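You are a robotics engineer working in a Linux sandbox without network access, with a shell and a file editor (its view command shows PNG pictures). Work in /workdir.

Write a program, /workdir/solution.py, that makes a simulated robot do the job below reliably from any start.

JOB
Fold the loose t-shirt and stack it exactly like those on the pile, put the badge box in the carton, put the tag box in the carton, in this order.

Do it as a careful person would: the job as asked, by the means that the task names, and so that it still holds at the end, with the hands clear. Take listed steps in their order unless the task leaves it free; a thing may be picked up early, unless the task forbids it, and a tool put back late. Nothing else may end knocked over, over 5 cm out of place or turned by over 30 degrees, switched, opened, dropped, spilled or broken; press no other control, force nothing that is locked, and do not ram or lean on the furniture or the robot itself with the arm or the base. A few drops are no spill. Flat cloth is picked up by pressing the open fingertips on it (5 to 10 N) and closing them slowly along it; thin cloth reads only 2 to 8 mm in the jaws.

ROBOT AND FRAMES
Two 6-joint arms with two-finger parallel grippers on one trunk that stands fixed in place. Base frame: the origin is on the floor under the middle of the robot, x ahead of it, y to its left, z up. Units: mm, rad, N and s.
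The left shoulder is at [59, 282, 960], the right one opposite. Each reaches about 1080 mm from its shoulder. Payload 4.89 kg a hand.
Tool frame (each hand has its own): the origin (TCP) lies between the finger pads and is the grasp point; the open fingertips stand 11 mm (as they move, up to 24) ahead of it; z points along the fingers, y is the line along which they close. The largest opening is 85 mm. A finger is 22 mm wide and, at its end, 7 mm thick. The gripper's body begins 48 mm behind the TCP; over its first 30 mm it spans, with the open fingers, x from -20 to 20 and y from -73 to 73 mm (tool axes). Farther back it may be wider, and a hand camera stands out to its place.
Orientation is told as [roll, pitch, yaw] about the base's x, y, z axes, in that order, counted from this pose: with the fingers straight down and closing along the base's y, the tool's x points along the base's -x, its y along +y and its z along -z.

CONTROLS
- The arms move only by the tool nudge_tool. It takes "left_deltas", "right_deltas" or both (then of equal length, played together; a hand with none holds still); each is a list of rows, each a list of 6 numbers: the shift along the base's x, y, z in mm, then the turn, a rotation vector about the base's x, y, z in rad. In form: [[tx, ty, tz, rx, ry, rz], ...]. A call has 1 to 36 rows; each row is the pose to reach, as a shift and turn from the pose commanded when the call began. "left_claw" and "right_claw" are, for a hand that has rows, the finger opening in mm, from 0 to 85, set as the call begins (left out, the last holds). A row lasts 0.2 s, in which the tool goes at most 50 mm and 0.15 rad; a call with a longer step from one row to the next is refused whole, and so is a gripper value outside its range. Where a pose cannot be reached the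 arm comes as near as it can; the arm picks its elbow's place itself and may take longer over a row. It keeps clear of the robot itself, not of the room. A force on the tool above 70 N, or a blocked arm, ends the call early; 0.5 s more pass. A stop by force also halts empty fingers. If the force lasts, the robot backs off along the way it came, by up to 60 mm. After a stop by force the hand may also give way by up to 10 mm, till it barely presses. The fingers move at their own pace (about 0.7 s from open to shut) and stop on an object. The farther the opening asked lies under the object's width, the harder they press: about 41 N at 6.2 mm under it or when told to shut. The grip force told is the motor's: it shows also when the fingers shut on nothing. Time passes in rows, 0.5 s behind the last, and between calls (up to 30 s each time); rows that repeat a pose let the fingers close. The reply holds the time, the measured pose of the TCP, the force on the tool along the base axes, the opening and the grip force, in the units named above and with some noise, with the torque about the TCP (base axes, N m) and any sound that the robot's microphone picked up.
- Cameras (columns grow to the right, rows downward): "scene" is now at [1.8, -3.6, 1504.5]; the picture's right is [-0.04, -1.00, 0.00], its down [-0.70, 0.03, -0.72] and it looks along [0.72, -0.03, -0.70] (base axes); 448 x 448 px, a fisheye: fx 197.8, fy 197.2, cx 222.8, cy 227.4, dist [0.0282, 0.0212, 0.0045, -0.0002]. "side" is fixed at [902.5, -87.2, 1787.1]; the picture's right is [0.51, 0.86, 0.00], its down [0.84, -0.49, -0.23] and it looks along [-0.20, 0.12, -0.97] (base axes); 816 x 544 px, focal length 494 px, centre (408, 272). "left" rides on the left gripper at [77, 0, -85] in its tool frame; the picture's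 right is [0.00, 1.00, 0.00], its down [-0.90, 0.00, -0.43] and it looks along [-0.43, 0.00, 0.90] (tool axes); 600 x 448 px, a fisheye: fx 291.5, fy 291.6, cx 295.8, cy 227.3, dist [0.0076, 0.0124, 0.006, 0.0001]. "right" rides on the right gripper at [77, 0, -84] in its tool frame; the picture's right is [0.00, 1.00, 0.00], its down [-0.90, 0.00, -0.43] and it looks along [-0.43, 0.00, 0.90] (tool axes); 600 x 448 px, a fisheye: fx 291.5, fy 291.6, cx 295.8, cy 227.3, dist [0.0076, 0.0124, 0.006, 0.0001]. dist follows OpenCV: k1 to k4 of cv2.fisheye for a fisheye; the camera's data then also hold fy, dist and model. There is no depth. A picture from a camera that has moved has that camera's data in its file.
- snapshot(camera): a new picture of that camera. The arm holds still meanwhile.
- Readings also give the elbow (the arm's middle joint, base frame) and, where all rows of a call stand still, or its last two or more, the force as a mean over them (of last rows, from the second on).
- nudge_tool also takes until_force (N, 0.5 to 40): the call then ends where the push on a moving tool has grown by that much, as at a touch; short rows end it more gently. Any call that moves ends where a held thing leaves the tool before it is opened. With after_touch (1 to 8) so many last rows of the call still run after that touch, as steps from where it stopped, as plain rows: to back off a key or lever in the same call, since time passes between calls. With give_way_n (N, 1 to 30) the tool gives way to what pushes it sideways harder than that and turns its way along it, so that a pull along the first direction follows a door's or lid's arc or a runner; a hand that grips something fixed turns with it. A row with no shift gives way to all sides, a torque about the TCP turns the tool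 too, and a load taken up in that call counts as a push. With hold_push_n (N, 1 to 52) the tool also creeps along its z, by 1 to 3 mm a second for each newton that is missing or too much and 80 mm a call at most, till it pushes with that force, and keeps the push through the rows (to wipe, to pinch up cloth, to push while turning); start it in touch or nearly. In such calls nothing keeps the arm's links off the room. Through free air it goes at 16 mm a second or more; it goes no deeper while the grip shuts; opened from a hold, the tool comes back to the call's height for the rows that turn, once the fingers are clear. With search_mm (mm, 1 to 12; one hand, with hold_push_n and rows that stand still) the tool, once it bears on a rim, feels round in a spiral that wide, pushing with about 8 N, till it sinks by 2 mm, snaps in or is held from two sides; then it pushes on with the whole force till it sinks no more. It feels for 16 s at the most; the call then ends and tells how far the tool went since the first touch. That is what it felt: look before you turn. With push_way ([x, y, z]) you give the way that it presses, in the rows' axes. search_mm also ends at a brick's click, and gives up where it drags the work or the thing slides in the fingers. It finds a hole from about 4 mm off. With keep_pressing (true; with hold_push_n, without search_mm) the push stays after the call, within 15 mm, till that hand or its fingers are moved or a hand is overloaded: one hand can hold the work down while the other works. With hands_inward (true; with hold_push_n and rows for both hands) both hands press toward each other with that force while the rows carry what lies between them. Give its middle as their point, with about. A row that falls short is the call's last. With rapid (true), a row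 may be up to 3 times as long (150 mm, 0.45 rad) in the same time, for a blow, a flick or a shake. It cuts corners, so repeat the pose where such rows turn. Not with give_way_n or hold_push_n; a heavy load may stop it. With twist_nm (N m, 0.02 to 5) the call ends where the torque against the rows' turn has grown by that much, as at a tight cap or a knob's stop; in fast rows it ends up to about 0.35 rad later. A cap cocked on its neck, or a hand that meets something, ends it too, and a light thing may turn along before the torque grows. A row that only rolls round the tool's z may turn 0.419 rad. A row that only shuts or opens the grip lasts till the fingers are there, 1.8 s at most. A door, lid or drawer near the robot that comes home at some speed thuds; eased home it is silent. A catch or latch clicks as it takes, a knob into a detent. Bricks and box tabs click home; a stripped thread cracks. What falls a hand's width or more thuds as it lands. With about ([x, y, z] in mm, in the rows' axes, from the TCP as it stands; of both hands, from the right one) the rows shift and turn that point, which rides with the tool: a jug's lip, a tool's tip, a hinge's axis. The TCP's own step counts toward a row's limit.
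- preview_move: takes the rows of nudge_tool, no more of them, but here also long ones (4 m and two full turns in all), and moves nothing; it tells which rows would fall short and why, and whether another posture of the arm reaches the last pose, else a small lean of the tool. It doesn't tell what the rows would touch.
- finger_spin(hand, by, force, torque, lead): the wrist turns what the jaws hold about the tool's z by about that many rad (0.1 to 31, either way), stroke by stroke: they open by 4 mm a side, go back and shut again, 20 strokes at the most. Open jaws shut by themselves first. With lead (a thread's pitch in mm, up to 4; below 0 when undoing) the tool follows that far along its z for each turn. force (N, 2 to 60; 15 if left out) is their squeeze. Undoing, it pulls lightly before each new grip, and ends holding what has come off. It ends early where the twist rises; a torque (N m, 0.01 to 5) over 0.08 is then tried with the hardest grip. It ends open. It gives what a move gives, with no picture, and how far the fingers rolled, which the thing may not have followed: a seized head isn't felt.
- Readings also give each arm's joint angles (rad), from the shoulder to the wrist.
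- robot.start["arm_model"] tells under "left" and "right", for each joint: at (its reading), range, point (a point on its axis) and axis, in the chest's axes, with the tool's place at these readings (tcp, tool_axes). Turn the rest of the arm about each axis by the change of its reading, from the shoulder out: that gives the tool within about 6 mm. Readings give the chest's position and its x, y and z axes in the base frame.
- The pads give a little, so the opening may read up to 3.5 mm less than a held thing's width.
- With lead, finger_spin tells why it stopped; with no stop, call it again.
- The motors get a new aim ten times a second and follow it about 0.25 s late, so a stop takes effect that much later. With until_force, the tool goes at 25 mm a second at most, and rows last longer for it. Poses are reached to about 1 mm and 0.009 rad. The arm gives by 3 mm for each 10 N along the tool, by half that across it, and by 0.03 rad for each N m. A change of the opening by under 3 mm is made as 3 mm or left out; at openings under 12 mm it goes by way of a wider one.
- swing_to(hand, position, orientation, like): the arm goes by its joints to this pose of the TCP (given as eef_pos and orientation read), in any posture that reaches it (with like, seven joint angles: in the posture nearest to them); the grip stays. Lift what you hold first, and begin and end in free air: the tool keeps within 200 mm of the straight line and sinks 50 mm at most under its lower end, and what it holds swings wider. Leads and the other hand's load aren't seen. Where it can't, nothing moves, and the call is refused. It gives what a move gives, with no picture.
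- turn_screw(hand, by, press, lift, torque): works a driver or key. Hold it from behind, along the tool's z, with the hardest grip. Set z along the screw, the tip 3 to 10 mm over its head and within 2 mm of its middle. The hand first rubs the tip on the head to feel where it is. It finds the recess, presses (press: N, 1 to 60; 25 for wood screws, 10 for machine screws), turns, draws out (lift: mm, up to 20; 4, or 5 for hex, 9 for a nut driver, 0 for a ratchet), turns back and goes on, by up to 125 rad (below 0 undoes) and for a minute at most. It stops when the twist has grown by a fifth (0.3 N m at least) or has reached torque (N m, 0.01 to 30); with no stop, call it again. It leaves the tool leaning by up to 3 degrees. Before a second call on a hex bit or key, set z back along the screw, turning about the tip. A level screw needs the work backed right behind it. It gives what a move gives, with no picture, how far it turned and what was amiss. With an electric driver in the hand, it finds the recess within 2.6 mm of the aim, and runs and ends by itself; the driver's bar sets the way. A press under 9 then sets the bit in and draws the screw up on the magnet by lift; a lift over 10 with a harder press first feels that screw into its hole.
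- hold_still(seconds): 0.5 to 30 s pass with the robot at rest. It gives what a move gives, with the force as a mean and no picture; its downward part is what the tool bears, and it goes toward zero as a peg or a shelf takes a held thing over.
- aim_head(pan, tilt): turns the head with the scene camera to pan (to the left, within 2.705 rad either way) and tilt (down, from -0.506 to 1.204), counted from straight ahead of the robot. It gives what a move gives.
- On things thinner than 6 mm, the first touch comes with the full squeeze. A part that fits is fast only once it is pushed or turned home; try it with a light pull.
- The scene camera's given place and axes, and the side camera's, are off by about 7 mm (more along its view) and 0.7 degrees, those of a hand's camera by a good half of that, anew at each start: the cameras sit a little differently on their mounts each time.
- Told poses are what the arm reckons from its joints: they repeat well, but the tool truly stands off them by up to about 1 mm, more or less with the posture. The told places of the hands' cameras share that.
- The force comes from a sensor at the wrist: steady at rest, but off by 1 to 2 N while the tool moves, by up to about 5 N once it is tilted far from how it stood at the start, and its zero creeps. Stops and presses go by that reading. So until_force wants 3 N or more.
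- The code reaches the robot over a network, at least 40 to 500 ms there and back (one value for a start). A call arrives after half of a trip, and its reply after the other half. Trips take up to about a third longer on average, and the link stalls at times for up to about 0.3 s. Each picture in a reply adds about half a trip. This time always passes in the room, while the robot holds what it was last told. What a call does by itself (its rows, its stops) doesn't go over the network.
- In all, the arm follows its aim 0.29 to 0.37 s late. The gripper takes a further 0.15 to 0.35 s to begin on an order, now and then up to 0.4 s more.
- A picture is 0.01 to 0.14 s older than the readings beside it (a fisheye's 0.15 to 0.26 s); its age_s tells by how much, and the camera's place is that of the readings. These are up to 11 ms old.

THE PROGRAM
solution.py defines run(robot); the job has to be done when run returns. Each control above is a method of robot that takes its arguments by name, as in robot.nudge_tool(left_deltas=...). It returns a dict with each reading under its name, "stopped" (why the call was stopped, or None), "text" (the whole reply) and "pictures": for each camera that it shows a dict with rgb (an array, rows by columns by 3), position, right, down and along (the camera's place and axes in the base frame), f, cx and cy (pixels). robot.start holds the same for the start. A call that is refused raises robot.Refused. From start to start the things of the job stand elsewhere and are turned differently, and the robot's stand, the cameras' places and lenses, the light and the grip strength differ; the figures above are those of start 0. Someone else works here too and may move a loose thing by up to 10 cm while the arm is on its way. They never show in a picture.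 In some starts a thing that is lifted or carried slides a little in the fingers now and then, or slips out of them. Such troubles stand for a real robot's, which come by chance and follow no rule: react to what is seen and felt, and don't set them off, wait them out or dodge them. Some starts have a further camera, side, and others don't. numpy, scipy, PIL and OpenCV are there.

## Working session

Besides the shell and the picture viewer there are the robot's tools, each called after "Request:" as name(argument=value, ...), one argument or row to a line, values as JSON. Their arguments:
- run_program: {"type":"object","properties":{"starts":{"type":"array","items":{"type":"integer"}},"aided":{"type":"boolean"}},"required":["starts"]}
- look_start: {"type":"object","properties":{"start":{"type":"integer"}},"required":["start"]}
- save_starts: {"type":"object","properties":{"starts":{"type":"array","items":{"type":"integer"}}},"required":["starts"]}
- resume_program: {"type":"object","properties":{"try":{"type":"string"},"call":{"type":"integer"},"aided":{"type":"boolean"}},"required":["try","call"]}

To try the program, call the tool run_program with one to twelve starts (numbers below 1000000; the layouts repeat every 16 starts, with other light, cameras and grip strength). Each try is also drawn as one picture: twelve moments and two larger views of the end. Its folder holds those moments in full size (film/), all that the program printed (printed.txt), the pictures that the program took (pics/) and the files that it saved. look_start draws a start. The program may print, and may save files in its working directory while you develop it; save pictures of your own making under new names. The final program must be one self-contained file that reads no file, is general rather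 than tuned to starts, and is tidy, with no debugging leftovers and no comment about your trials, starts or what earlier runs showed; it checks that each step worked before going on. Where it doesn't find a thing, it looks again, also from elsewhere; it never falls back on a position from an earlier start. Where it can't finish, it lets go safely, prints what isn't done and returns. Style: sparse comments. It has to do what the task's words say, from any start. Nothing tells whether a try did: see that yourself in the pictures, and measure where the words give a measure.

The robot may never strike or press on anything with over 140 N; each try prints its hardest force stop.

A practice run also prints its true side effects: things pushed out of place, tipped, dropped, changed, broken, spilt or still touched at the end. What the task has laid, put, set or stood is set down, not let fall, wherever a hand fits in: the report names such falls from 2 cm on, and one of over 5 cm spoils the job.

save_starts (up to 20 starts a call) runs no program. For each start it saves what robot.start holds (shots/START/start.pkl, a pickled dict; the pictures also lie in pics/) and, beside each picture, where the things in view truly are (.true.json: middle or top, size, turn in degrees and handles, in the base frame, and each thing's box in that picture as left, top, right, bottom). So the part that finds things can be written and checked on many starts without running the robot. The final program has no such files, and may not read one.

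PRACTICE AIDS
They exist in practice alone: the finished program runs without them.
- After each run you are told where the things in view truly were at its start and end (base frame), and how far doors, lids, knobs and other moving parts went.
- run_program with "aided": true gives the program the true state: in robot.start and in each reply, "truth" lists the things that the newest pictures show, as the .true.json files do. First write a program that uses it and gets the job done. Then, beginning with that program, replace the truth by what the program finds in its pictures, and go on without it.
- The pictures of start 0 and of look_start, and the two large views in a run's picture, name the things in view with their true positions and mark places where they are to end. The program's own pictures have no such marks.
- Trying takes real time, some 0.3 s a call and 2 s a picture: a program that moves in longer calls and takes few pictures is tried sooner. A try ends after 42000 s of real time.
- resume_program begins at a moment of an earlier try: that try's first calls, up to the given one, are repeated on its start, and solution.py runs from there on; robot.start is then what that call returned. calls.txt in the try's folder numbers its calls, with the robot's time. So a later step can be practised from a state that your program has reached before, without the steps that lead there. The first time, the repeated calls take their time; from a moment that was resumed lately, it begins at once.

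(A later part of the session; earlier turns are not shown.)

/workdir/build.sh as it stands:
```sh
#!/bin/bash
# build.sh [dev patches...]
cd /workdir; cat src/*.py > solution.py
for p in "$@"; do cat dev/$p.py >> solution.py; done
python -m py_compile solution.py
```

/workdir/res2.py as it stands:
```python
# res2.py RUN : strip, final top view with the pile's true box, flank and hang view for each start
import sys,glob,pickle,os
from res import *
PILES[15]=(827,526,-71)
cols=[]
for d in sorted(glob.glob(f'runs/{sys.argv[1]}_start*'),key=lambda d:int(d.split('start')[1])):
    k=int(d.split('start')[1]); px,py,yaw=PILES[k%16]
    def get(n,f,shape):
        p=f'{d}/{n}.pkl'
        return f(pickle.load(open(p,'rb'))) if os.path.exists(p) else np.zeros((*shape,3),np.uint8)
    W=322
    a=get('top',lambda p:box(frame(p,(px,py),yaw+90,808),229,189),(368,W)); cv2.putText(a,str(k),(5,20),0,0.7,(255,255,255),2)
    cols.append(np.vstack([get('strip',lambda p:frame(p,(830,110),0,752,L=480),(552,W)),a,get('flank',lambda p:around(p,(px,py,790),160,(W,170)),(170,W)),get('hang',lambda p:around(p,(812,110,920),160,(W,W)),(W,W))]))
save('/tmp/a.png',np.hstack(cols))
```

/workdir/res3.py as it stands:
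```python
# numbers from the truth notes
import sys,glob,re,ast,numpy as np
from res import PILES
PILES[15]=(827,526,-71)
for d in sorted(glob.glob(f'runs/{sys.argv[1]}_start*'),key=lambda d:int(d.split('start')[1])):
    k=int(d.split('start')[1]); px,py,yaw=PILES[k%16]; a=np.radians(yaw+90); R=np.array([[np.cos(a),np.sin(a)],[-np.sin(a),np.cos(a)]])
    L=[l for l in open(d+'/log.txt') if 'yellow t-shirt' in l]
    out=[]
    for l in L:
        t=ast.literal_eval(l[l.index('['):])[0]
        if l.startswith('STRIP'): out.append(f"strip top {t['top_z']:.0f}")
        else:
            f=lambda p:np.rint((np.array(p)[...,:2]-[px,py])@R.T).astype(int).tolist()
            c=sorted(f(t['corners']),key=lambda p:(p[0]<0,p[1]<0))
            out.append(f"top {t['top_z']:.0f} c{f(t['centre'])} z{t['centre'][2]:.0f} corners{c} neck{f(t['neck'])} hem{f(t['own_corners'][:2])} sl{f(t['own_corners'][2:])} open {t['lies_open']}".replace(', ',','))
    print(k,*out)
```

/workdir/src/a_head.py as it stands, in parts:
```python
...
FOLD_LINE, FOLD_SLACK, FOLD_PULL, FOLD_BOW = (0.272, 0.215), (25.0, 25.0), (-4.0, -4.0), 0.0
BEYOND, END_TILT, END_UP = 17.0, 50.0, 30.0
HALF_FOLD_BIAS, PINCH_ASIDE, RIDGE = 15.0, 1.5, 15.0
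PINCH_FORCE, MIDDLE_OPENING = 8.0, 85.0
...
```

Request:
run_program(
  starts=[1,2,3,8,12,14],
  aided=true,
)

```text
start 1: the program ran to its end; ended at 91 s after 42 calls; force stops 0; side effects: none; picture: runs/012_start1/film.png
truly, at the start (base frame, mm): yellow t-shirt middle [841.0, 99.0, 747.0], its own corners (two of the hem, then the upper outer ends) [[610.0, 265.0, 747.0], [610.0, -68.0, 747.0], [956.0, -154.0, 748.0], [956.0, 351.0, 748.0]], the middle of its top edge [1044.0, 99.0, 747.0], 100% lying open; badge box middle [713.0, -109.0, 758.0], turned -100.0 degrees; order carton top [953.0, -320.0, 749.0], turned -97.0 degrees; tag box middle [694.0, 301.0, 758.0], turned -111.0 degrees
truly, at the end (base frame, mm): yellow t-shirt middle [907.0, 505.0, 803.0], its own corners (two of the hem, then the upper outer ends) [[981.0, 496.0, 794.0], [983.0, 480.0, 795.0], [969.0, 529.0, 799.0], [939.0, 453.0, 806.0]], the middle of its top edge [1012.0, 464.0, 796.0], 24% lying open; badge box middle [713.0, -109.0, 758.0], turned -100.0 degrees; order carton top [953.0, -320.0, 749.0], turned -97.0 degrees; tag box middle [694.0, 301.0, 758.0], turned -111.0 degrees; folded yellow t-shirt middle [912.0, 499.0, 776.0], turned -106.0 degrees; folded yellow t-shirt middle [910.0, 502.0, 755.0], turned -108.0 degrees; carton middle [953.0, -320.0, 767.0], turned -97.0 degrees

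start 2: the program ran to its end; ended at 93 s after 42 calls; force stops 0; side effects: none; picture: runs/012_start2/film.png
truly, at the start (base frame, mm): yellow t-shirt middle [841.0, 99.0, 747.0], its own corners (two of the hem, then the upper outer ends) [[610.0, 265.0, 747.0], [610.0, -68.0, 747.0], [956.0, -154.0, 748.0], [956.0, 351.0, 748.0]], the middle of its top edge [1044.0, 99.0, 747.0], 100% lying open; badge box middle [679.0, -129.0, 758.0], turned -78.0 degrees; order carton top [959.0, -283.0, 749.0], turned -119.0 degrees; tag box middle [778.0, 381.0, 758.0], turned -79.0 degrees; folded yellow t-shirt middle [964.0, 514.0, 776.0], turned -88.0 degrees; folded yellow t-shirt middle [963.0, 518.0, 755.0], turned -91.0 degrees
truly, at the end (base frame, mm): yellow t-shirt middle [961.0, 511.0, 801.0], its own corners (two of the hem, then the upper outer ends) [[1031.0, 521.0, 794.0], [1038.0, 527.0, 797.0], [1018.0, 559.0, 797.0], [1008.0, 445.0, 796.0]], the middle of its top edge [1074.0, 510.0, 788.0], 24% lying open; badge box middle [679.0, -129.0, 758.0], turned -78.0 degrees; order carton top [959.0, -283.0, 749.0], turned -119.0 degrees; tag box middle [778.0, 381.0, 758.0], turned -79.0 degrees; folded yellow t-shirt middle [964.0, 514.0, 776.0], turned -88.0 degrees; folded yellow t-shirt middle [963.0, 518.0, 755.0], turned -91.0 degrees

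start 3: the program ran to its end; ended at 89 s after 42 calls; force stops 0; side effects: none; picture: runs/012_start3/film.png
truly, at the start (base frame, mm): yellow t-shirt middle [841.0, 99.0, 747.0], its own corners (two of the hem, then the upper outer ends) [[610.0, 265.0, 747.0], [610.0, -68.0, 747.0], [956.0, -154.0, 748.0], [956.0, 351.0, 748.0]], the middle of its top edge [1044.0, 99.0, 747.0], 100% lying open; badge box middle [742.0, -192.0, 758.0], turned -100.0 degrees; order carton top [882.0, -335.0, 749.0], turned -119.0 degrees; tag box middle [669.0, 331.0, 758.0], turned -75.0 degrees; carton middle [882.0, -335.0, 767.0], turned -119.0 degrees; folded yellow t-shirt middle [881.0, 532.0, 776.0], turned -106.0 degrees; folded yellow t-shirt middle [880.0, 536.0, 755.0], turned -109.0 degrees
truly, at the end (base frame, mm): yellow t-shirt middle [878.0, 532.0, 802.0], its own corners (two of the hem, then the upper outer ends) [[958.0, 521.0, 794.0], [959.0, 508.0, 793.0], [955.0, 571.0, 802.0], [908.0, 462.0, 806.0]], the middle of its top edge [984.0, 499.0, 788.0], 25% lying open; badge box middle [742.0, -192.0, 758.0], turned -100.0 degrees; order carton top [882.0, -335.0, 749.0], turned -119.0 degrees; tag box middle [669.0, 331.0, 758.0], turned -75.0 degrees; folded yellow t-shirt middle [881.0, 532.0, 776.0], turned -106.0 degrees; folded yellow t-shirt middle [880.0, 536.0, 755.0], turned -109.0 degrees; carton middle [882.0, -335.0, 767.0], turned -119.0 degrees

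start 8: the program ran to its end; ended at 89 s after 42 calls; force stops 0; side effects: none; picture: runs/012_start8/film.png
truly, at the start (base frame, mm): yellow t-shirt middle [841.0, 99.0, 747.0], its own corners (two of the hem, then the upper outer ends) [[610.0, 266.0, 747.0], [610.0, -67.0, 747.0], [956.0, -153.0, 748.0], [956.0, 351.0, 748.0]], the middle of its top edge [1044.0, 99.0, 747.0], 100% lying open; badge box middle [857.0, -179.0, 758.0], turned -94.0 degrees; order carton top [913.0, -331.0, 749.0], turned -85.0 degrees; tag box middle [747.0, 312.0, 758.0], turned -125.0 degrees; folded yellow t-shirt middle [971.0, 482.0, 776.0], turned -111.0 degrees; folded yellow t-shirt middle [970.0, 490.0, 755.0], turned -114.0 degrees; carton middle [913.0, -331.0, 767.0], turned -85.0 degrees
truly, at the end (base frame, mm): yellow t-shirt middle [974.0, 487.0, 804.0], its own corners (two of the hem, then the upper outer ends) [[1041.0, 470.0, 791.0], [1053.0, 467.0, 796.0], [1032.0, 507.0, 802.0], [1002.0, 432.0, 803.0]], the middle of its top edge [1075.0, 435.0, 791.0], 23% lying open; badge box middle [857.0, -179.0, 758.0], turned -94.0 degrees; order carton top [913.0, -331.0, 749.0], turned -85.0 degrees; tag box middle [747.0, 312.0, 758.0], turned -125.0 degrees; folded yellow t-shirt middle [971.0, 482.0, 776.0], turned -111.0 degrees; folded yellow t-shirt middle [970.0, 490.0, 755.0], turned -114.0 degrees; carton middle [913.0, -331.0, 767.0], turned -85.0 degrees

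start 12: the program ran to its end; ended at 98 s after 42 calls; force stops 0; side effects: none; picture: runs/012_start12/film.png
truly, at the start (base frame, mm): yellow t-shirt middle [841.0, 99.0, 747.0], its own corners (two of the hem, then the upper outer ends) [[610.0, 265.0, 747.0], [610.0, -68.0, 747.0], [956.0, -154.0, 748.0], [956.0, 351.0, 748.0]], the middle of its top edge [1044.0, 99.0, 747.0], 100% lying open; badge box middle [842.0, -166.0, 758.0], turned -102.0 degrees; order carton top [894.0, -322.0, 749.0], turned -96.0 degrees; tag box middle [695.0, 350.0, 758.0], turned -66.0 degrees; carton middle [894.0, -322.0, 767.0], turned -96.0 degrees
truly, at the end (base frame, mm): yellow t-shirt middle [961.0, 521.0, 805.0], its own corners (two of the hem, then the upper outer ends) [[1013.0, 505.0, 794.0], [1034.0, 512.0, 800.0], [1023.0, 537.0, 804.0], [994.0, 454.0, 803.0]], the middle of its top edge [1073.0, 494.0, 787.0], 24% lying open; badge box middle [842.0, -166.0, 758.0], turned -102.0 degrees; order carton top [894.0, -322.0, 749.0], turned -96.0 degrees; tag box middle [695.0, 350.0, 758.0], turned -66.0 degrees; folded yellow t-shirt middle [963.0, 516.0, 776.0], turned -107.0 degrees; folded yellow t-shirt middle [961.0, 521.0, 755.0], turned -110.0 degrees; carton middle [894.0, -322.0, 767.0], turned -96.0 degrees

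start 14: the program ran to its end; ended at 90 s after 42 calls; force stops 0; side effects: none; picture: runs/012_start14/film.png
truly, at the start (base frame, mm): yellow t-shirt middle [841.0, 99.0, 747.0], its own corners (two of the hem, then the upper outer ends) [[610.0, 265.0, 747.0], [610.0, -68.0, 747.0], [956.0, -154.0, 748.0], [956.0, 351.0, 748.0]], the middle of its top edge [1044.0, 99.0, 747.0], 100% lying open; badge box middle [734.0, -141.0, 758.0], turned -113.0 degrees; order carton top [958.0, -259.0, 749.0], turned -108.0 degrees; tag box middle [761.0, 343.0, 758.0], turned -99.0 degrees; carton middle [958.0, -259.0, 767.0], turned -108.0 degrees
truly, at the end (base frame, mm): yellow t-shirt middle [955.0, 463.0, 801.0], its own corners (two of the hem, then the upper outer ends) [[1021.0, 488.0, 797.0], [1023.0, 488.0, 803.0], [1008.0, 517.0, 802.0], [1022.0, 416.0, 810.0]], the middle of its top edge [1070.0, 482.0, 788.0], 27% lying open; badge box middle [734.0, -141.0, 758.0], turned -113.0 degrees; order carton top [958.0, -259.0, 749.0], turned -108.0 degrees; tag box middle [761.0, 343.0, 758.0], turned -99.0 degrees; folded yellow t-shirt middle [966.0, 467.0, 776.0], turned -78.0 degrees; folded yellow t-shirt middle [965.0, 477.0, 755.0], turned -80.0 degrees
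```

```bash
cd /workdir && python res3.py 012; python res2.py 012; for k in 1 2 3 8 12 14; do echo == $k $(grep -E "STRIP" runs/012_start$k/log.txt | sed "s/.*'corners'/c/" | cut -c1-190);  grep -A30 STRIP runs/012_start$k/log.txt | grep -E "square_up" | head -1; grep -A29 STRIP runs/012_start$k/log.txt | grep -E " o[0-9]\.[0-9]" | head -3 | cut -c1-110; done
```

```text
1 strip top 777 top 830 c[-6,4] z803 corners[[98,83],[127,-55],[-108,73],[-101,-79]] neck[106,-6] hem[[67,16],[73,1]] sl[[47,45],[39,-37]] open 0.24
2 strip top 770 top 823 c[-3,-3] z801 corners[[111,71],[104,-95],[-98,75],[-105,-70]] neck[110,-8] hem[[67,5],[74,10]] sl[[56,43],[42,-70]] open 0.24
3 strip top 770 top 826 c[-3,-1] z802 corners[[106,83],[102,-94],[-107,71],[-99,-73]] neck[108,-3] hem[[77,11],[82,-2]] sl[[60,58],[45,-60]] open 0.25
8 strip top 777 top 829 c[1,6] z804 corners[[103,83],[137,-47],[-105,66],[-86,-76]] neck[114,-7] hem[[70,14],[82,15]] sl[[48,45],[47,-36]] open 0.23
12 strip top 768 top 827 c[-3,4] z805 corners[[102,91],[115,-76],[-106,70],[-91,-75]] neck[112,11] hem[[51,4],[69,17]] sl[[51,38],[48,-50]] open 0.24
14 strip top 776 top 824 c[-12,-2] z801 corners[[95,87],[120,-58],[-115,75],[-105,-90]] neck[105,-7] hem[[58,9],[60,9]] sl[[51,40],[44,-62]] open 0.27
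== 1 c: [[617.0, 29.0, 757.0], [1054.0, 69.0, 755.0], [1029.0, 203.0, 751.0], [609.0, 186.0, 751.0]], 'top_z': 777.0, 'own_corners': [[610.0, 116.0, 752.0], [617.0, 102.0, 747.0], [952.0, 156.0,
   > square_up B([830.7, 113.2, 751.4],2.4,[440.0, 157.0, 0.0])
[  60.6   815] play       l:[816.5, 118.6, 774.0] F[0.1, -0.2, 8.2] o7.7 g24.8  
[  63.6   898] play       l:[815.0, 119.0, 1040.2] F[0.5, -0.1, -1.2] o7.7 g24.0  
[  67.8  1010] play       l:[1061.7, 466.6, 1039.3] F[0.3, -0.4, 0.1] o7.1 g23.5  
== 2 c: [[614.0, 38.0, 747.0], [1039.0, 43.0, 754.0], [1028.0, 203.0, 748.0], [612.0, 188.0, 759.0]], 'top_z': 770.0, 'own_corners': [[612.0, 117.0, 751.0], [615.0, 122.0, 746.0], [949.0, 172.0,
   > square_up B([827.6, 114.8, 750.9],0.4,[439.0, 148.0, 0.0])
[  62.4   842] play       l:[813.3, 120.2, 774.4] F[-0.8, 1.2, 10.1] o8.4 g31.0  
[  65.2   925] play       l:[812.0, 120.9, 1036.1] F[0.4, 0.3, -1.4] o8.1 g29.7  
[  69.7  1040] play       l:[1089.1, 525.6, 1035.5] F[-1.1, 0.2, -0.2] o7.6 g29.4  
== 3 c: [[617.0, 40.0, 747.0], [1038.0, 42.0, 751.0], [1031.0, 207.0, 761.0], [611.0, 186.0, 748.0]], 'top_z': 770.0, 'own_corners': [[612.0, 117.0, 751.0], [619.0, 124.0, 746.0], [953.0, 186.0,
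   > square_up B([828.5, 115.6, 751.4],0.8,[439.0, 150.0, 0.0])
[  60.4   857] play       l:[813.7, 126.4, 773.7] F[0.0, 1.0, 9.8] o8.2 g32.6  
[  63.1   935] play       l:[812.9, 127.4, 1037.0] F[-0.5, 0.3, -0.5] o7.5 g31.8  
[  67.1  1031] play       l:[1031.9, 504.6, 1036.9] F[-0.6, 1.9, 0.4] o7.5 g31.5  
== 8 c: [[610.0, 39.0, 751.0], [1045.0, 64.0, 750.0], [1027.0, 203.0, 749.0], [610.0, 191.0, 748.0]], 'top_z': 777.0, 'own_corners': [[608.0, 120.0, 752.0], [613.0, 121.0, 746.0], [946.0, 156.0,
   > square_up B([825.1, 117.5, 750.5],0.8,[440.0, 155.0, 0.0])
[  60.1   810] play       l:[810.3, 122.4, 774.5] F[0.3, -0.1, 10.0] o8.4 g26.3  
[  62.9   882] play       l:[809.1, 123.6, 1035.3] F[-0.6, -0.5, -0.7] o8.4 g26.0  
[  66.8   981] play       l:[1088.9, 448.0, 1034.2] F[2.9, 0.5, -2.9] o8.0 g24.3  
== 12 c: [[618.0, 36.0, 748.0], [1038.0, 41.0, 751.0], [1027.0, 205.0, 748.0], [612.0, 184.0, 758.0]], 'top_z': 768.0, 'own_corners': [[614.0, 113.0, 752.0], [621.0, 119.0, 746.0], [950.0, 158.0,
   > square_up B([828.9, 114.9, 751.3],1.4,[445.0, 152.0, 0.0])
[  64.6   843] play       l:[814.2, 118.8, 774.0] F[-1.1, 0.4, 8.8] o7.6 g23.4  
[  67.8   935] play       l:[812.7, 120.9, 1045.5] F[-0.1, -0.1, -1.0] o7.6 g23.1  
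[  72.5  1057] play       l:[1079.6, 491.7, 1044.7] F[0.6, -0.7, -0.9] o7.6 g23.4  
== 14 c: [[613.0, 47.0, 747.0], [1054.0, 72.0, 751.0], [1021.0, 209.0, 746.0], [609.0, 190.0, 761.0]], 'top_z': 776.0, 'own_corners': [[611.0, 118.0, 749.0], [626.0, 129.0, 746.0], [954.0, 161.0,
   > square_up B([825.5, 115.2, 750.9],-0.2,[439.0, 164.0, 0.0])
[  59.2   768] play       l:[812.1, 117.1, 772.5] F[0.1, -0.3, 8.5] o8.6 g16.4  
[  62.1   842] play       l:[809.1, 117.8, 1035.8] F[0.1, -0.5, -0.1] o7.4 g15.6  
[  66.5   946] play       l:[1083.6, 500.3, 1035.1] F[-1.2, -3.3, -0.5] o7.4 g14.9  
```

View /tmp/a.png

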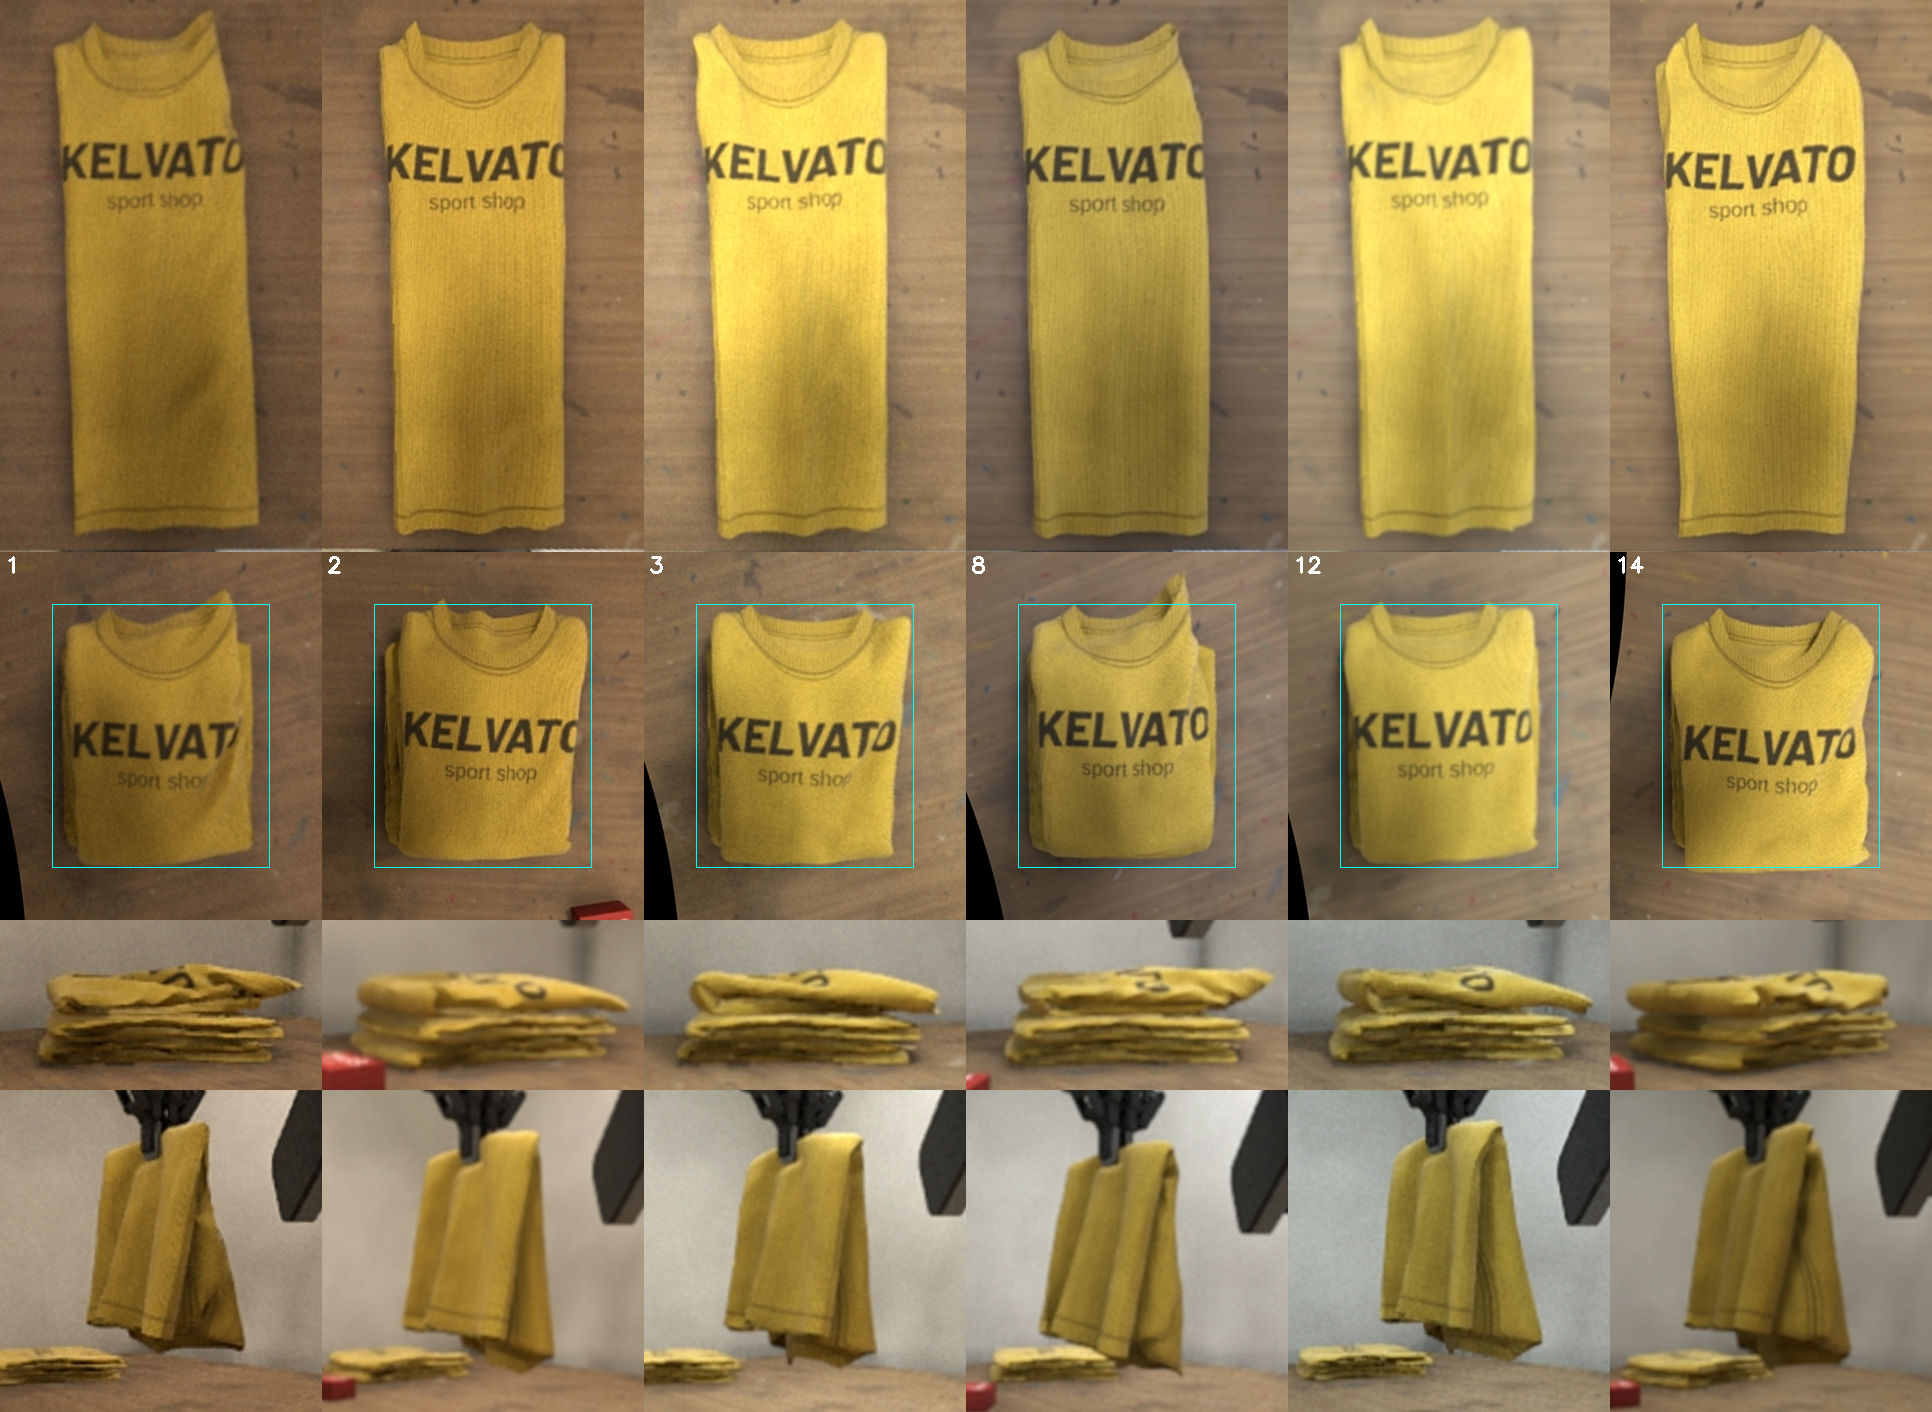

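```bash
cd /workdir
cat > dev/v013.py <<'EOF'


BASE = dict(FOLD_LINE=(.266, .228), FOLD_SLACK=(25, 27), FOLD_PULL=(2, 0), FOLD_BOW=8, MIDDLE_OPENING=65, PINCH_FORCE=9, BEYOND=45, PINCH_ASIDE=8, RIDGE=9)
WIDE = dict(FOLD_LINE=(.266, .24), FOLD_SLACK=(25, 30), PINCH_ASIDE=12)
VAR = {
    7: dict(),
    9: dict(END_TILT=30, RIDGE=15),
    10: dict(FOLD_PULL=(8, 5), FOLD_BOW=12),
    13: WIDE,
    0: dict(WIDE, END_TILT=30, RIDGE=15),
    4: dict(WIDE, FOLD_PULL=(8, 5), FOLD_BOW=12),
}
EOF
./build.sh log watch var v013 shirt_only
cat > res4.sh <<'EOF'
#!/bin/bash
cd /workdir; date; python res3.py $1; python res2.py $1
for d in $(ls -d runs/$1_start* | sort -t t -k3 -n); do echo $d $(grep -A30 STRIP $d/log.txt | grep -E "square_up" | head -1 | cut -c16-) $(grep -A29 STRIP $d/log.txt | grep -oE " o[0-9]\.[0-9]" | head -4) $(cat $d/printed.txt); done
EOF
chmod +x res4.sh
```

```text
(no output)
```

Request:
run_program(
  starts=[0,4,7,9,10,13],
  aided=true,
)

```text
start 0: the program ran to its end; ended at 86 s after 42 calls; force stops 0; side effects: none; picture: runs/013_start0/film.png
truly, at the start (base frame, mm): yellow t-shirt middle [841.0, 99.0, 747.0], its own corners (two of the hem, then the upper outer ends) [[610.0, 265.0, 747.0], [610.0, -68.0, 747.0], [956.0, -154.0, 748.0], [956.0, 351.0, 748.0]], the middle of its top edge [1044.0, 99.0, 747.0], 100% lying open; badge box middle [781.0, -135.0, 758.0], turned -101.0 degrees; order carton top [955.0, -259.0, 749.0], turned -74.0 degrees; tag box middle [714.0, 332.0, 758.0], turned -65.0 degrees; folded yellow t-shirt middle [769.0, 498.0, 776.0], turned -104.0 degrees; folded yellow t-shirt middle [767.0, 500.0, 755.0], turned -107.0 degrees
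truly, at the end (base frame, mm): yellow t-shirt middle [762.0, 503.0, 804.0], its own corners (two of the hem, then the upper outer ends) [[819.0, 505.0, 794.0], [811.0, 489.0, 794.0], [831.0, 530.0, 798.0], [797.0, 435.0, 823.0]], the middle of its top edge [873.0, 479.0, 788.0], 26% lying open; badge box middle [781.0, -135.0, 758.0], turned -101.0 degrees; order carton top [955.0, -259.0, 749.0], turned -74.0 degrees; tag box middle [714.0, 332.0, 758.0], turned -65.0 degrees; folded yellow t-shirt middle [769.0, 498.0, 776.0], turned -104.0 degrees; folded yellow t-shirt middle [767.0, 500.0, 755.0], turned -107.0 degrees

start 4: the program ran to its end; ended at 93 s after 42 calls; force stops 0; side effects: none; picture: runs/013_start4/film.png
truly, at the start (base frame, mm): yellow t-shirt middle [841.0, 99.0, 747.0], its own corners (two of the hem, then the upper outer ends) [[610.0, 265.0, 747.0], [610.0, -68.0, 747.0], [956.0, -154.0, 748.0], [956.0, 351.0, 748.0]], the middle of its top edge [1044.0, 99.0, 747.0], 100% lying open; badge box middle [725.0, -143.0, 758.0], turned -99.0 degrees; order carton top [892.0, -336.0, 749.0], turned -60.0 degrees; tag box middle [824.0, 316.0, 758.0], turned -97.0 degrees; folded yellow t-shirt middle [774.0, 520.0, 776.0], turned -101.0 degrees; folded yellow t-shirt middle [772.0, 519.0, 755.0], turned -103.0 degrees
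truly, at the end (base frame, mm): yellow t-shirt middle [790.0, 530.0, 804.0], its own corners (two of the hem, then the upper outer ends) [[852.0, 537.0, 796.0], [854.0, 498.0, 799.0], [894.0, 503.0, 759.0], [829.0, 466.0, 810.0]], the middle of its top edge [890.0, 504.0, 790.0], 24% lying open; badge box middle [725.0, -143.0, 758.0], turned -99.0 degrees; order carton top [892.0, -336.0, 749.0], turned -60.0 degrees; tag box middle [824.0, 316.0, 758.0], turned -97.0 degrees; folded yellow t-shirt middle [774.0, 520.0, 776.0], turned -101.0 degrees; folded yellow t-shirt middle [772.0, 519.0, 755.0], turned -103.0 degrees; carton middle [892.0, -336.0, 767.0], turned -60.0 degrees

start 7: the program ran to its end; ended at 99 s after 42 calls; force stops 0; side effects: none; picture: runs/013_start7/film.png
truly, at the start (base frame, mm): yellow t-shirt middle [841.0, 99.0, 747.0], its own corners (two of the hem, then the upper outer ends) [[610.0, 266.0, 747.0], [610.0, -67.0, 747.0], [956.0, -153.0, 748.0], [956.0, 351.0, 748.0]], the middle of its top edge [1044.0, 99.0, 747.0], 100% lying open; badge box middle [767.0, -171.0, 758.0], turned -82.0 degrees; order carton top [851.0, -327.0, 749.0], turned -87.0 degrees; tag box middle [780.0, 321.0, 758.0], turned -92.0 degrees; carton middle [851.0, -327.0, 767.0], turned -87.0 degrees
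truly, at the end (base frame, mm): yellow t-shirt middle [951.0, 512.0, 803.0], its own corners (two of the hem, then the upper outer ends) [[1021.0, 565.0, 812.0], [1027.0, 555.0, 788.0], [1078.0, 471.0, 751.0], [998.0, 487.0, 809.0]], the middle of its top edge [1042.0, 555.0, 799.0], 26% lying open; badge box middle [767.0, -171.0, 758.0], turned -82.0 degrees; order carton top [851.0, -327.0, 749.0], turned -87.0 degrees; tag box middle [780.0, 321.0, 758.0], turned -92.0 degrees; folded yellow t-shirt middle [938.0, 502.0, 776.0], turned -74.0 degrees; folded yellow t-shirt middle [937.0, 510.0, 755.0], turned -77.0 degrees; carton middle [851.0, -327.0, 767.0], turned -87.0 degrees

start 9: the program ran to its end; ended at 102 s after 42 calls; force stops 0; side effects: none; picture: runs/013_start9/film.png
truly, at the start (base frame, mm): yellow t-shirt middle [841.0, 99.0, 747.0], its own corners (two of the hem, then the upper outer ends) [[610.0, 265.0, 747.0], [610.0, -68.0, 747.0], [956.0, -154.0, 748.0], [956.0, 351.0, 748.0]], the middle of its top edge [1044.0, 99.0, 747.0], 100% lying open; badge box middle [773.0, -164.0, 758.0], turned -74.0 degrees; order carton top [961.0, -299.0, 749.0], turned -88.0 degrees; tag box middle [755.0, 325.0, 758.0], turned -89.0 degrees; carton middle [961.0, -299.0, 767.0], turned -88.0 degrees
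truly, at the end (base frame, mm): yellow t-shirt middle [878.0, 505.0, 803.0], its own corners (two of the hem, then the upper outer ends) [[960.0, 487.0, 798.0], [950.0, 475.0, 807.0], [937.0, 528.0, 803.0], [910.0, 435.0, 814.0]], the middle of its top edge [985.0, 479.0, 788.0], 26% lying open; badge box middle [773.0, -164.0, 758.0], turned -74.0 degrees; order carton top [961.0, -299.0, 749.0], turned -88.0 degrees; tag box middle [755.0, 325.0, 758.0], turned -89.0 degrees; folded yellow t-shirt middle [878.0, 503.0, 776.0], turned -105.0 degrees; folded yellow t-shirt middle [876.0, 506.0, 755.0], turned -108.0 degrees

start 10: the program ran to its end; ended at 87 s after 42 calls; force stops 0; side effects: none; picture: runs/013_start10/film.png
truly, at the start (base frame, mm): yellow t-shirt middle [841.0, 99.0, 747.0], its own corners (two of the hem, then the upper outer ends) [[610.0, 265.0, 747.0], [610.0, -68.0, 747.0], [956.0, -154.0, 748.0], [956.0, 351.0, 748.0]], the middle of its top edge [1044.0, 99.0, 747.0], 100% lying open; badge box middle [853.0, -163.0, 758.0], turned -106.0 degrees; order carton top [958.0, -293.0, 749.0], turned -92.0 degrees; tag box middle [736.0, 347.0, 758.0], turned -58.0 degrees; carton middle [958.0, -293.0, 767.0], turned -92.0 degrees; folded yellow t-shirt middle [887.0, 528.0, 776.0], turned -98.0 degrees; folded yellow t-shirt middle [885.0, 525.0, 755.0], turned -101.0 degrees
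truly, at the end (base frame, mm): yellow t-shirt middle [898.0, 536.0, 804.0], its own corners (two of the hem, then the upper outer ends) [[966.0, 544.0, 796.0], [976.0, 488.0, 788.0], [1010.0, 520.0, 778.0], [948.0, 480.0, 805.0]], the middle of its top edge [1000.0, 523.0, 792.0], 26% lying open; badge box middle [853.0, -163.0, 758.0], turned -106.0 degrees; order carton top [958.0, -293.0, 749.0], turned -92.0 degrees; tag box middle [736.0, 347.0, 758.0], turned -58.0 degrees; folded yellow t-shirt middle [887.0, 528.0, 776.0], turned -98.0 degrees; folded yellow t-shirt middle [885.0, 525.0, 755.0], turned -101.0 degrees

start 13: the program ran to its end; ended at 91 s after 42 calls; force stops 0; side effects: none; picture: runs/013_start13/film.png
truly, at the start (base frame, mm): yellow t-shirt middle [841.0, 99.0, 747.0], its own corners (two of the hem, then the upper outer ends) [[610.0, 265.0, 747.0], [610.0, -68.0, 747.0], [956.0, -154.0, 748.0], [956.0, 351.0, 748.0]], the middle of its top edge [1044.0, 99.0, 747.0], 100% lying open; badge box middle [823.0, -151.0, 758.0], turned -59.0 degrees; order carton top [875.0, -328.0, 749.0], turned -104.0 degrees; tag box middle [744.0, 316.0, 758.0], turned -100.0 degrees; carton middle [875.0, -328.0, 767.0], turned -104.0 degrees
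truly, at the end (base frame, mm): yellow t-shirt middle [856.0, 498.0, 804.0], its own corners (two of the hem, then the upper outer ends) [[909.0, 510.0, 803.0], [915.0, 502.0, 804.0], [941.0, 531.0, 788.0], [901.0, 435.0, 812.0]], the middle of its top edge [965.0, 508.0, 788.0], 25% lying open; badge box middle [823.0, -151.0, 758.0], turned -59.0 degrees; order carton top [875.0, -328.0, 749.0], turned -104.0 degrees; tag box middle [744.0, 316.0, 758.0], turned -100.0 degrees; folded yellow t-shirt middle [851.0, 489.0, 776.0], turned -94.0 degrees; folded yellow t-shirt middle [849.0, 488.0, 755.0], turned -97.0 degrees; carton middle [875.0, -328.0, 767.0], turned -104.0 degrees
```

```bash
cd /workdir && ./res4.sh 013
```

```text
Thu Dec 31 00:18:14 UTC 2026
0 strip top 773 top 832 c[-8,3] z804 corners[[101,86],[107,-78],[-107,79],[-99,-83]] neck[106,7] hem[[47,19],[43,1]] sl[[52,46],[42,-54]] open 0.26
4 strip top 767 top 838 c[14,13] z804 corners[[101,102],[129,-63],[-109,73],[-91,-31]] neck[117,6] hem[[73,32],[83,-6]] sl[[121,6],[64,-43]] open 0.24
7 strip top 770 top 827 c[15,6] z803 corners[[100,99],[122,-84],[-89,75],[-94,-29]] neck[115,22] hem[[97,38],[100,26]] sl[[126,-68],[54,-31]] open 0.26
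9 strip top 775 top 829 c[-1,2] z803 corners[[107,93],[118,-70],[-99,82],[-98,-81]] neck[110,5] hem[[83,6],[77,-8]] sl[[51,39],[49,-57]] open 0.26
10 strip top 766 top 837 c[10,9] z804 corners[[99,107],[135,-63],[-110,76],[-67,-70]] neck[113,11] hem[[76,27],[94,-27]] sl[[123,9],[67,-39]] open 0.26
13 strip top 765 top 827 c[4,9] z804 corners[[100,105],[111,-83],[-102,80],[-74,-78]] neck[112,27] hem[[56,25],[63,17]] sl[[87,48],[54,-50]] open 0.25
runs/013_start0 B([828.8, 107.4, 750.2],-0.7,[450.0, 172.0, 0.0]) o6.1 o6.1 o6.1 o6.1
runs/013_start4 B([826.7, 118.3, 750.6],-0.7,[442.0, 173.0, 0.0]) o6.8 o6.4 o6.4 o6.0
runs/013_start7 B([830.1, 107.6, 751.4],0.4,[440.0, 171.0, 0.0]) o6.5 o5.0 o4.7 o4.7
runs/013_start9 B([827.0, 110.6, 750.7],-0.1,[430.0, 163.0, 0.0]) o7.2 o7.2 o7.2 o7.6
runs/013_start10 B([825.2, 114.6, 751.1],1.5,[436.0, 167.0, 0.0]) o6.4 o6.0 o6.0 o5.2
runs/013_start13 B([828.6, 104.9, 751.1],-1.0,[446.0, 173.0, 0.0]) o6.8 o6.5 o5.9 o5.9
```

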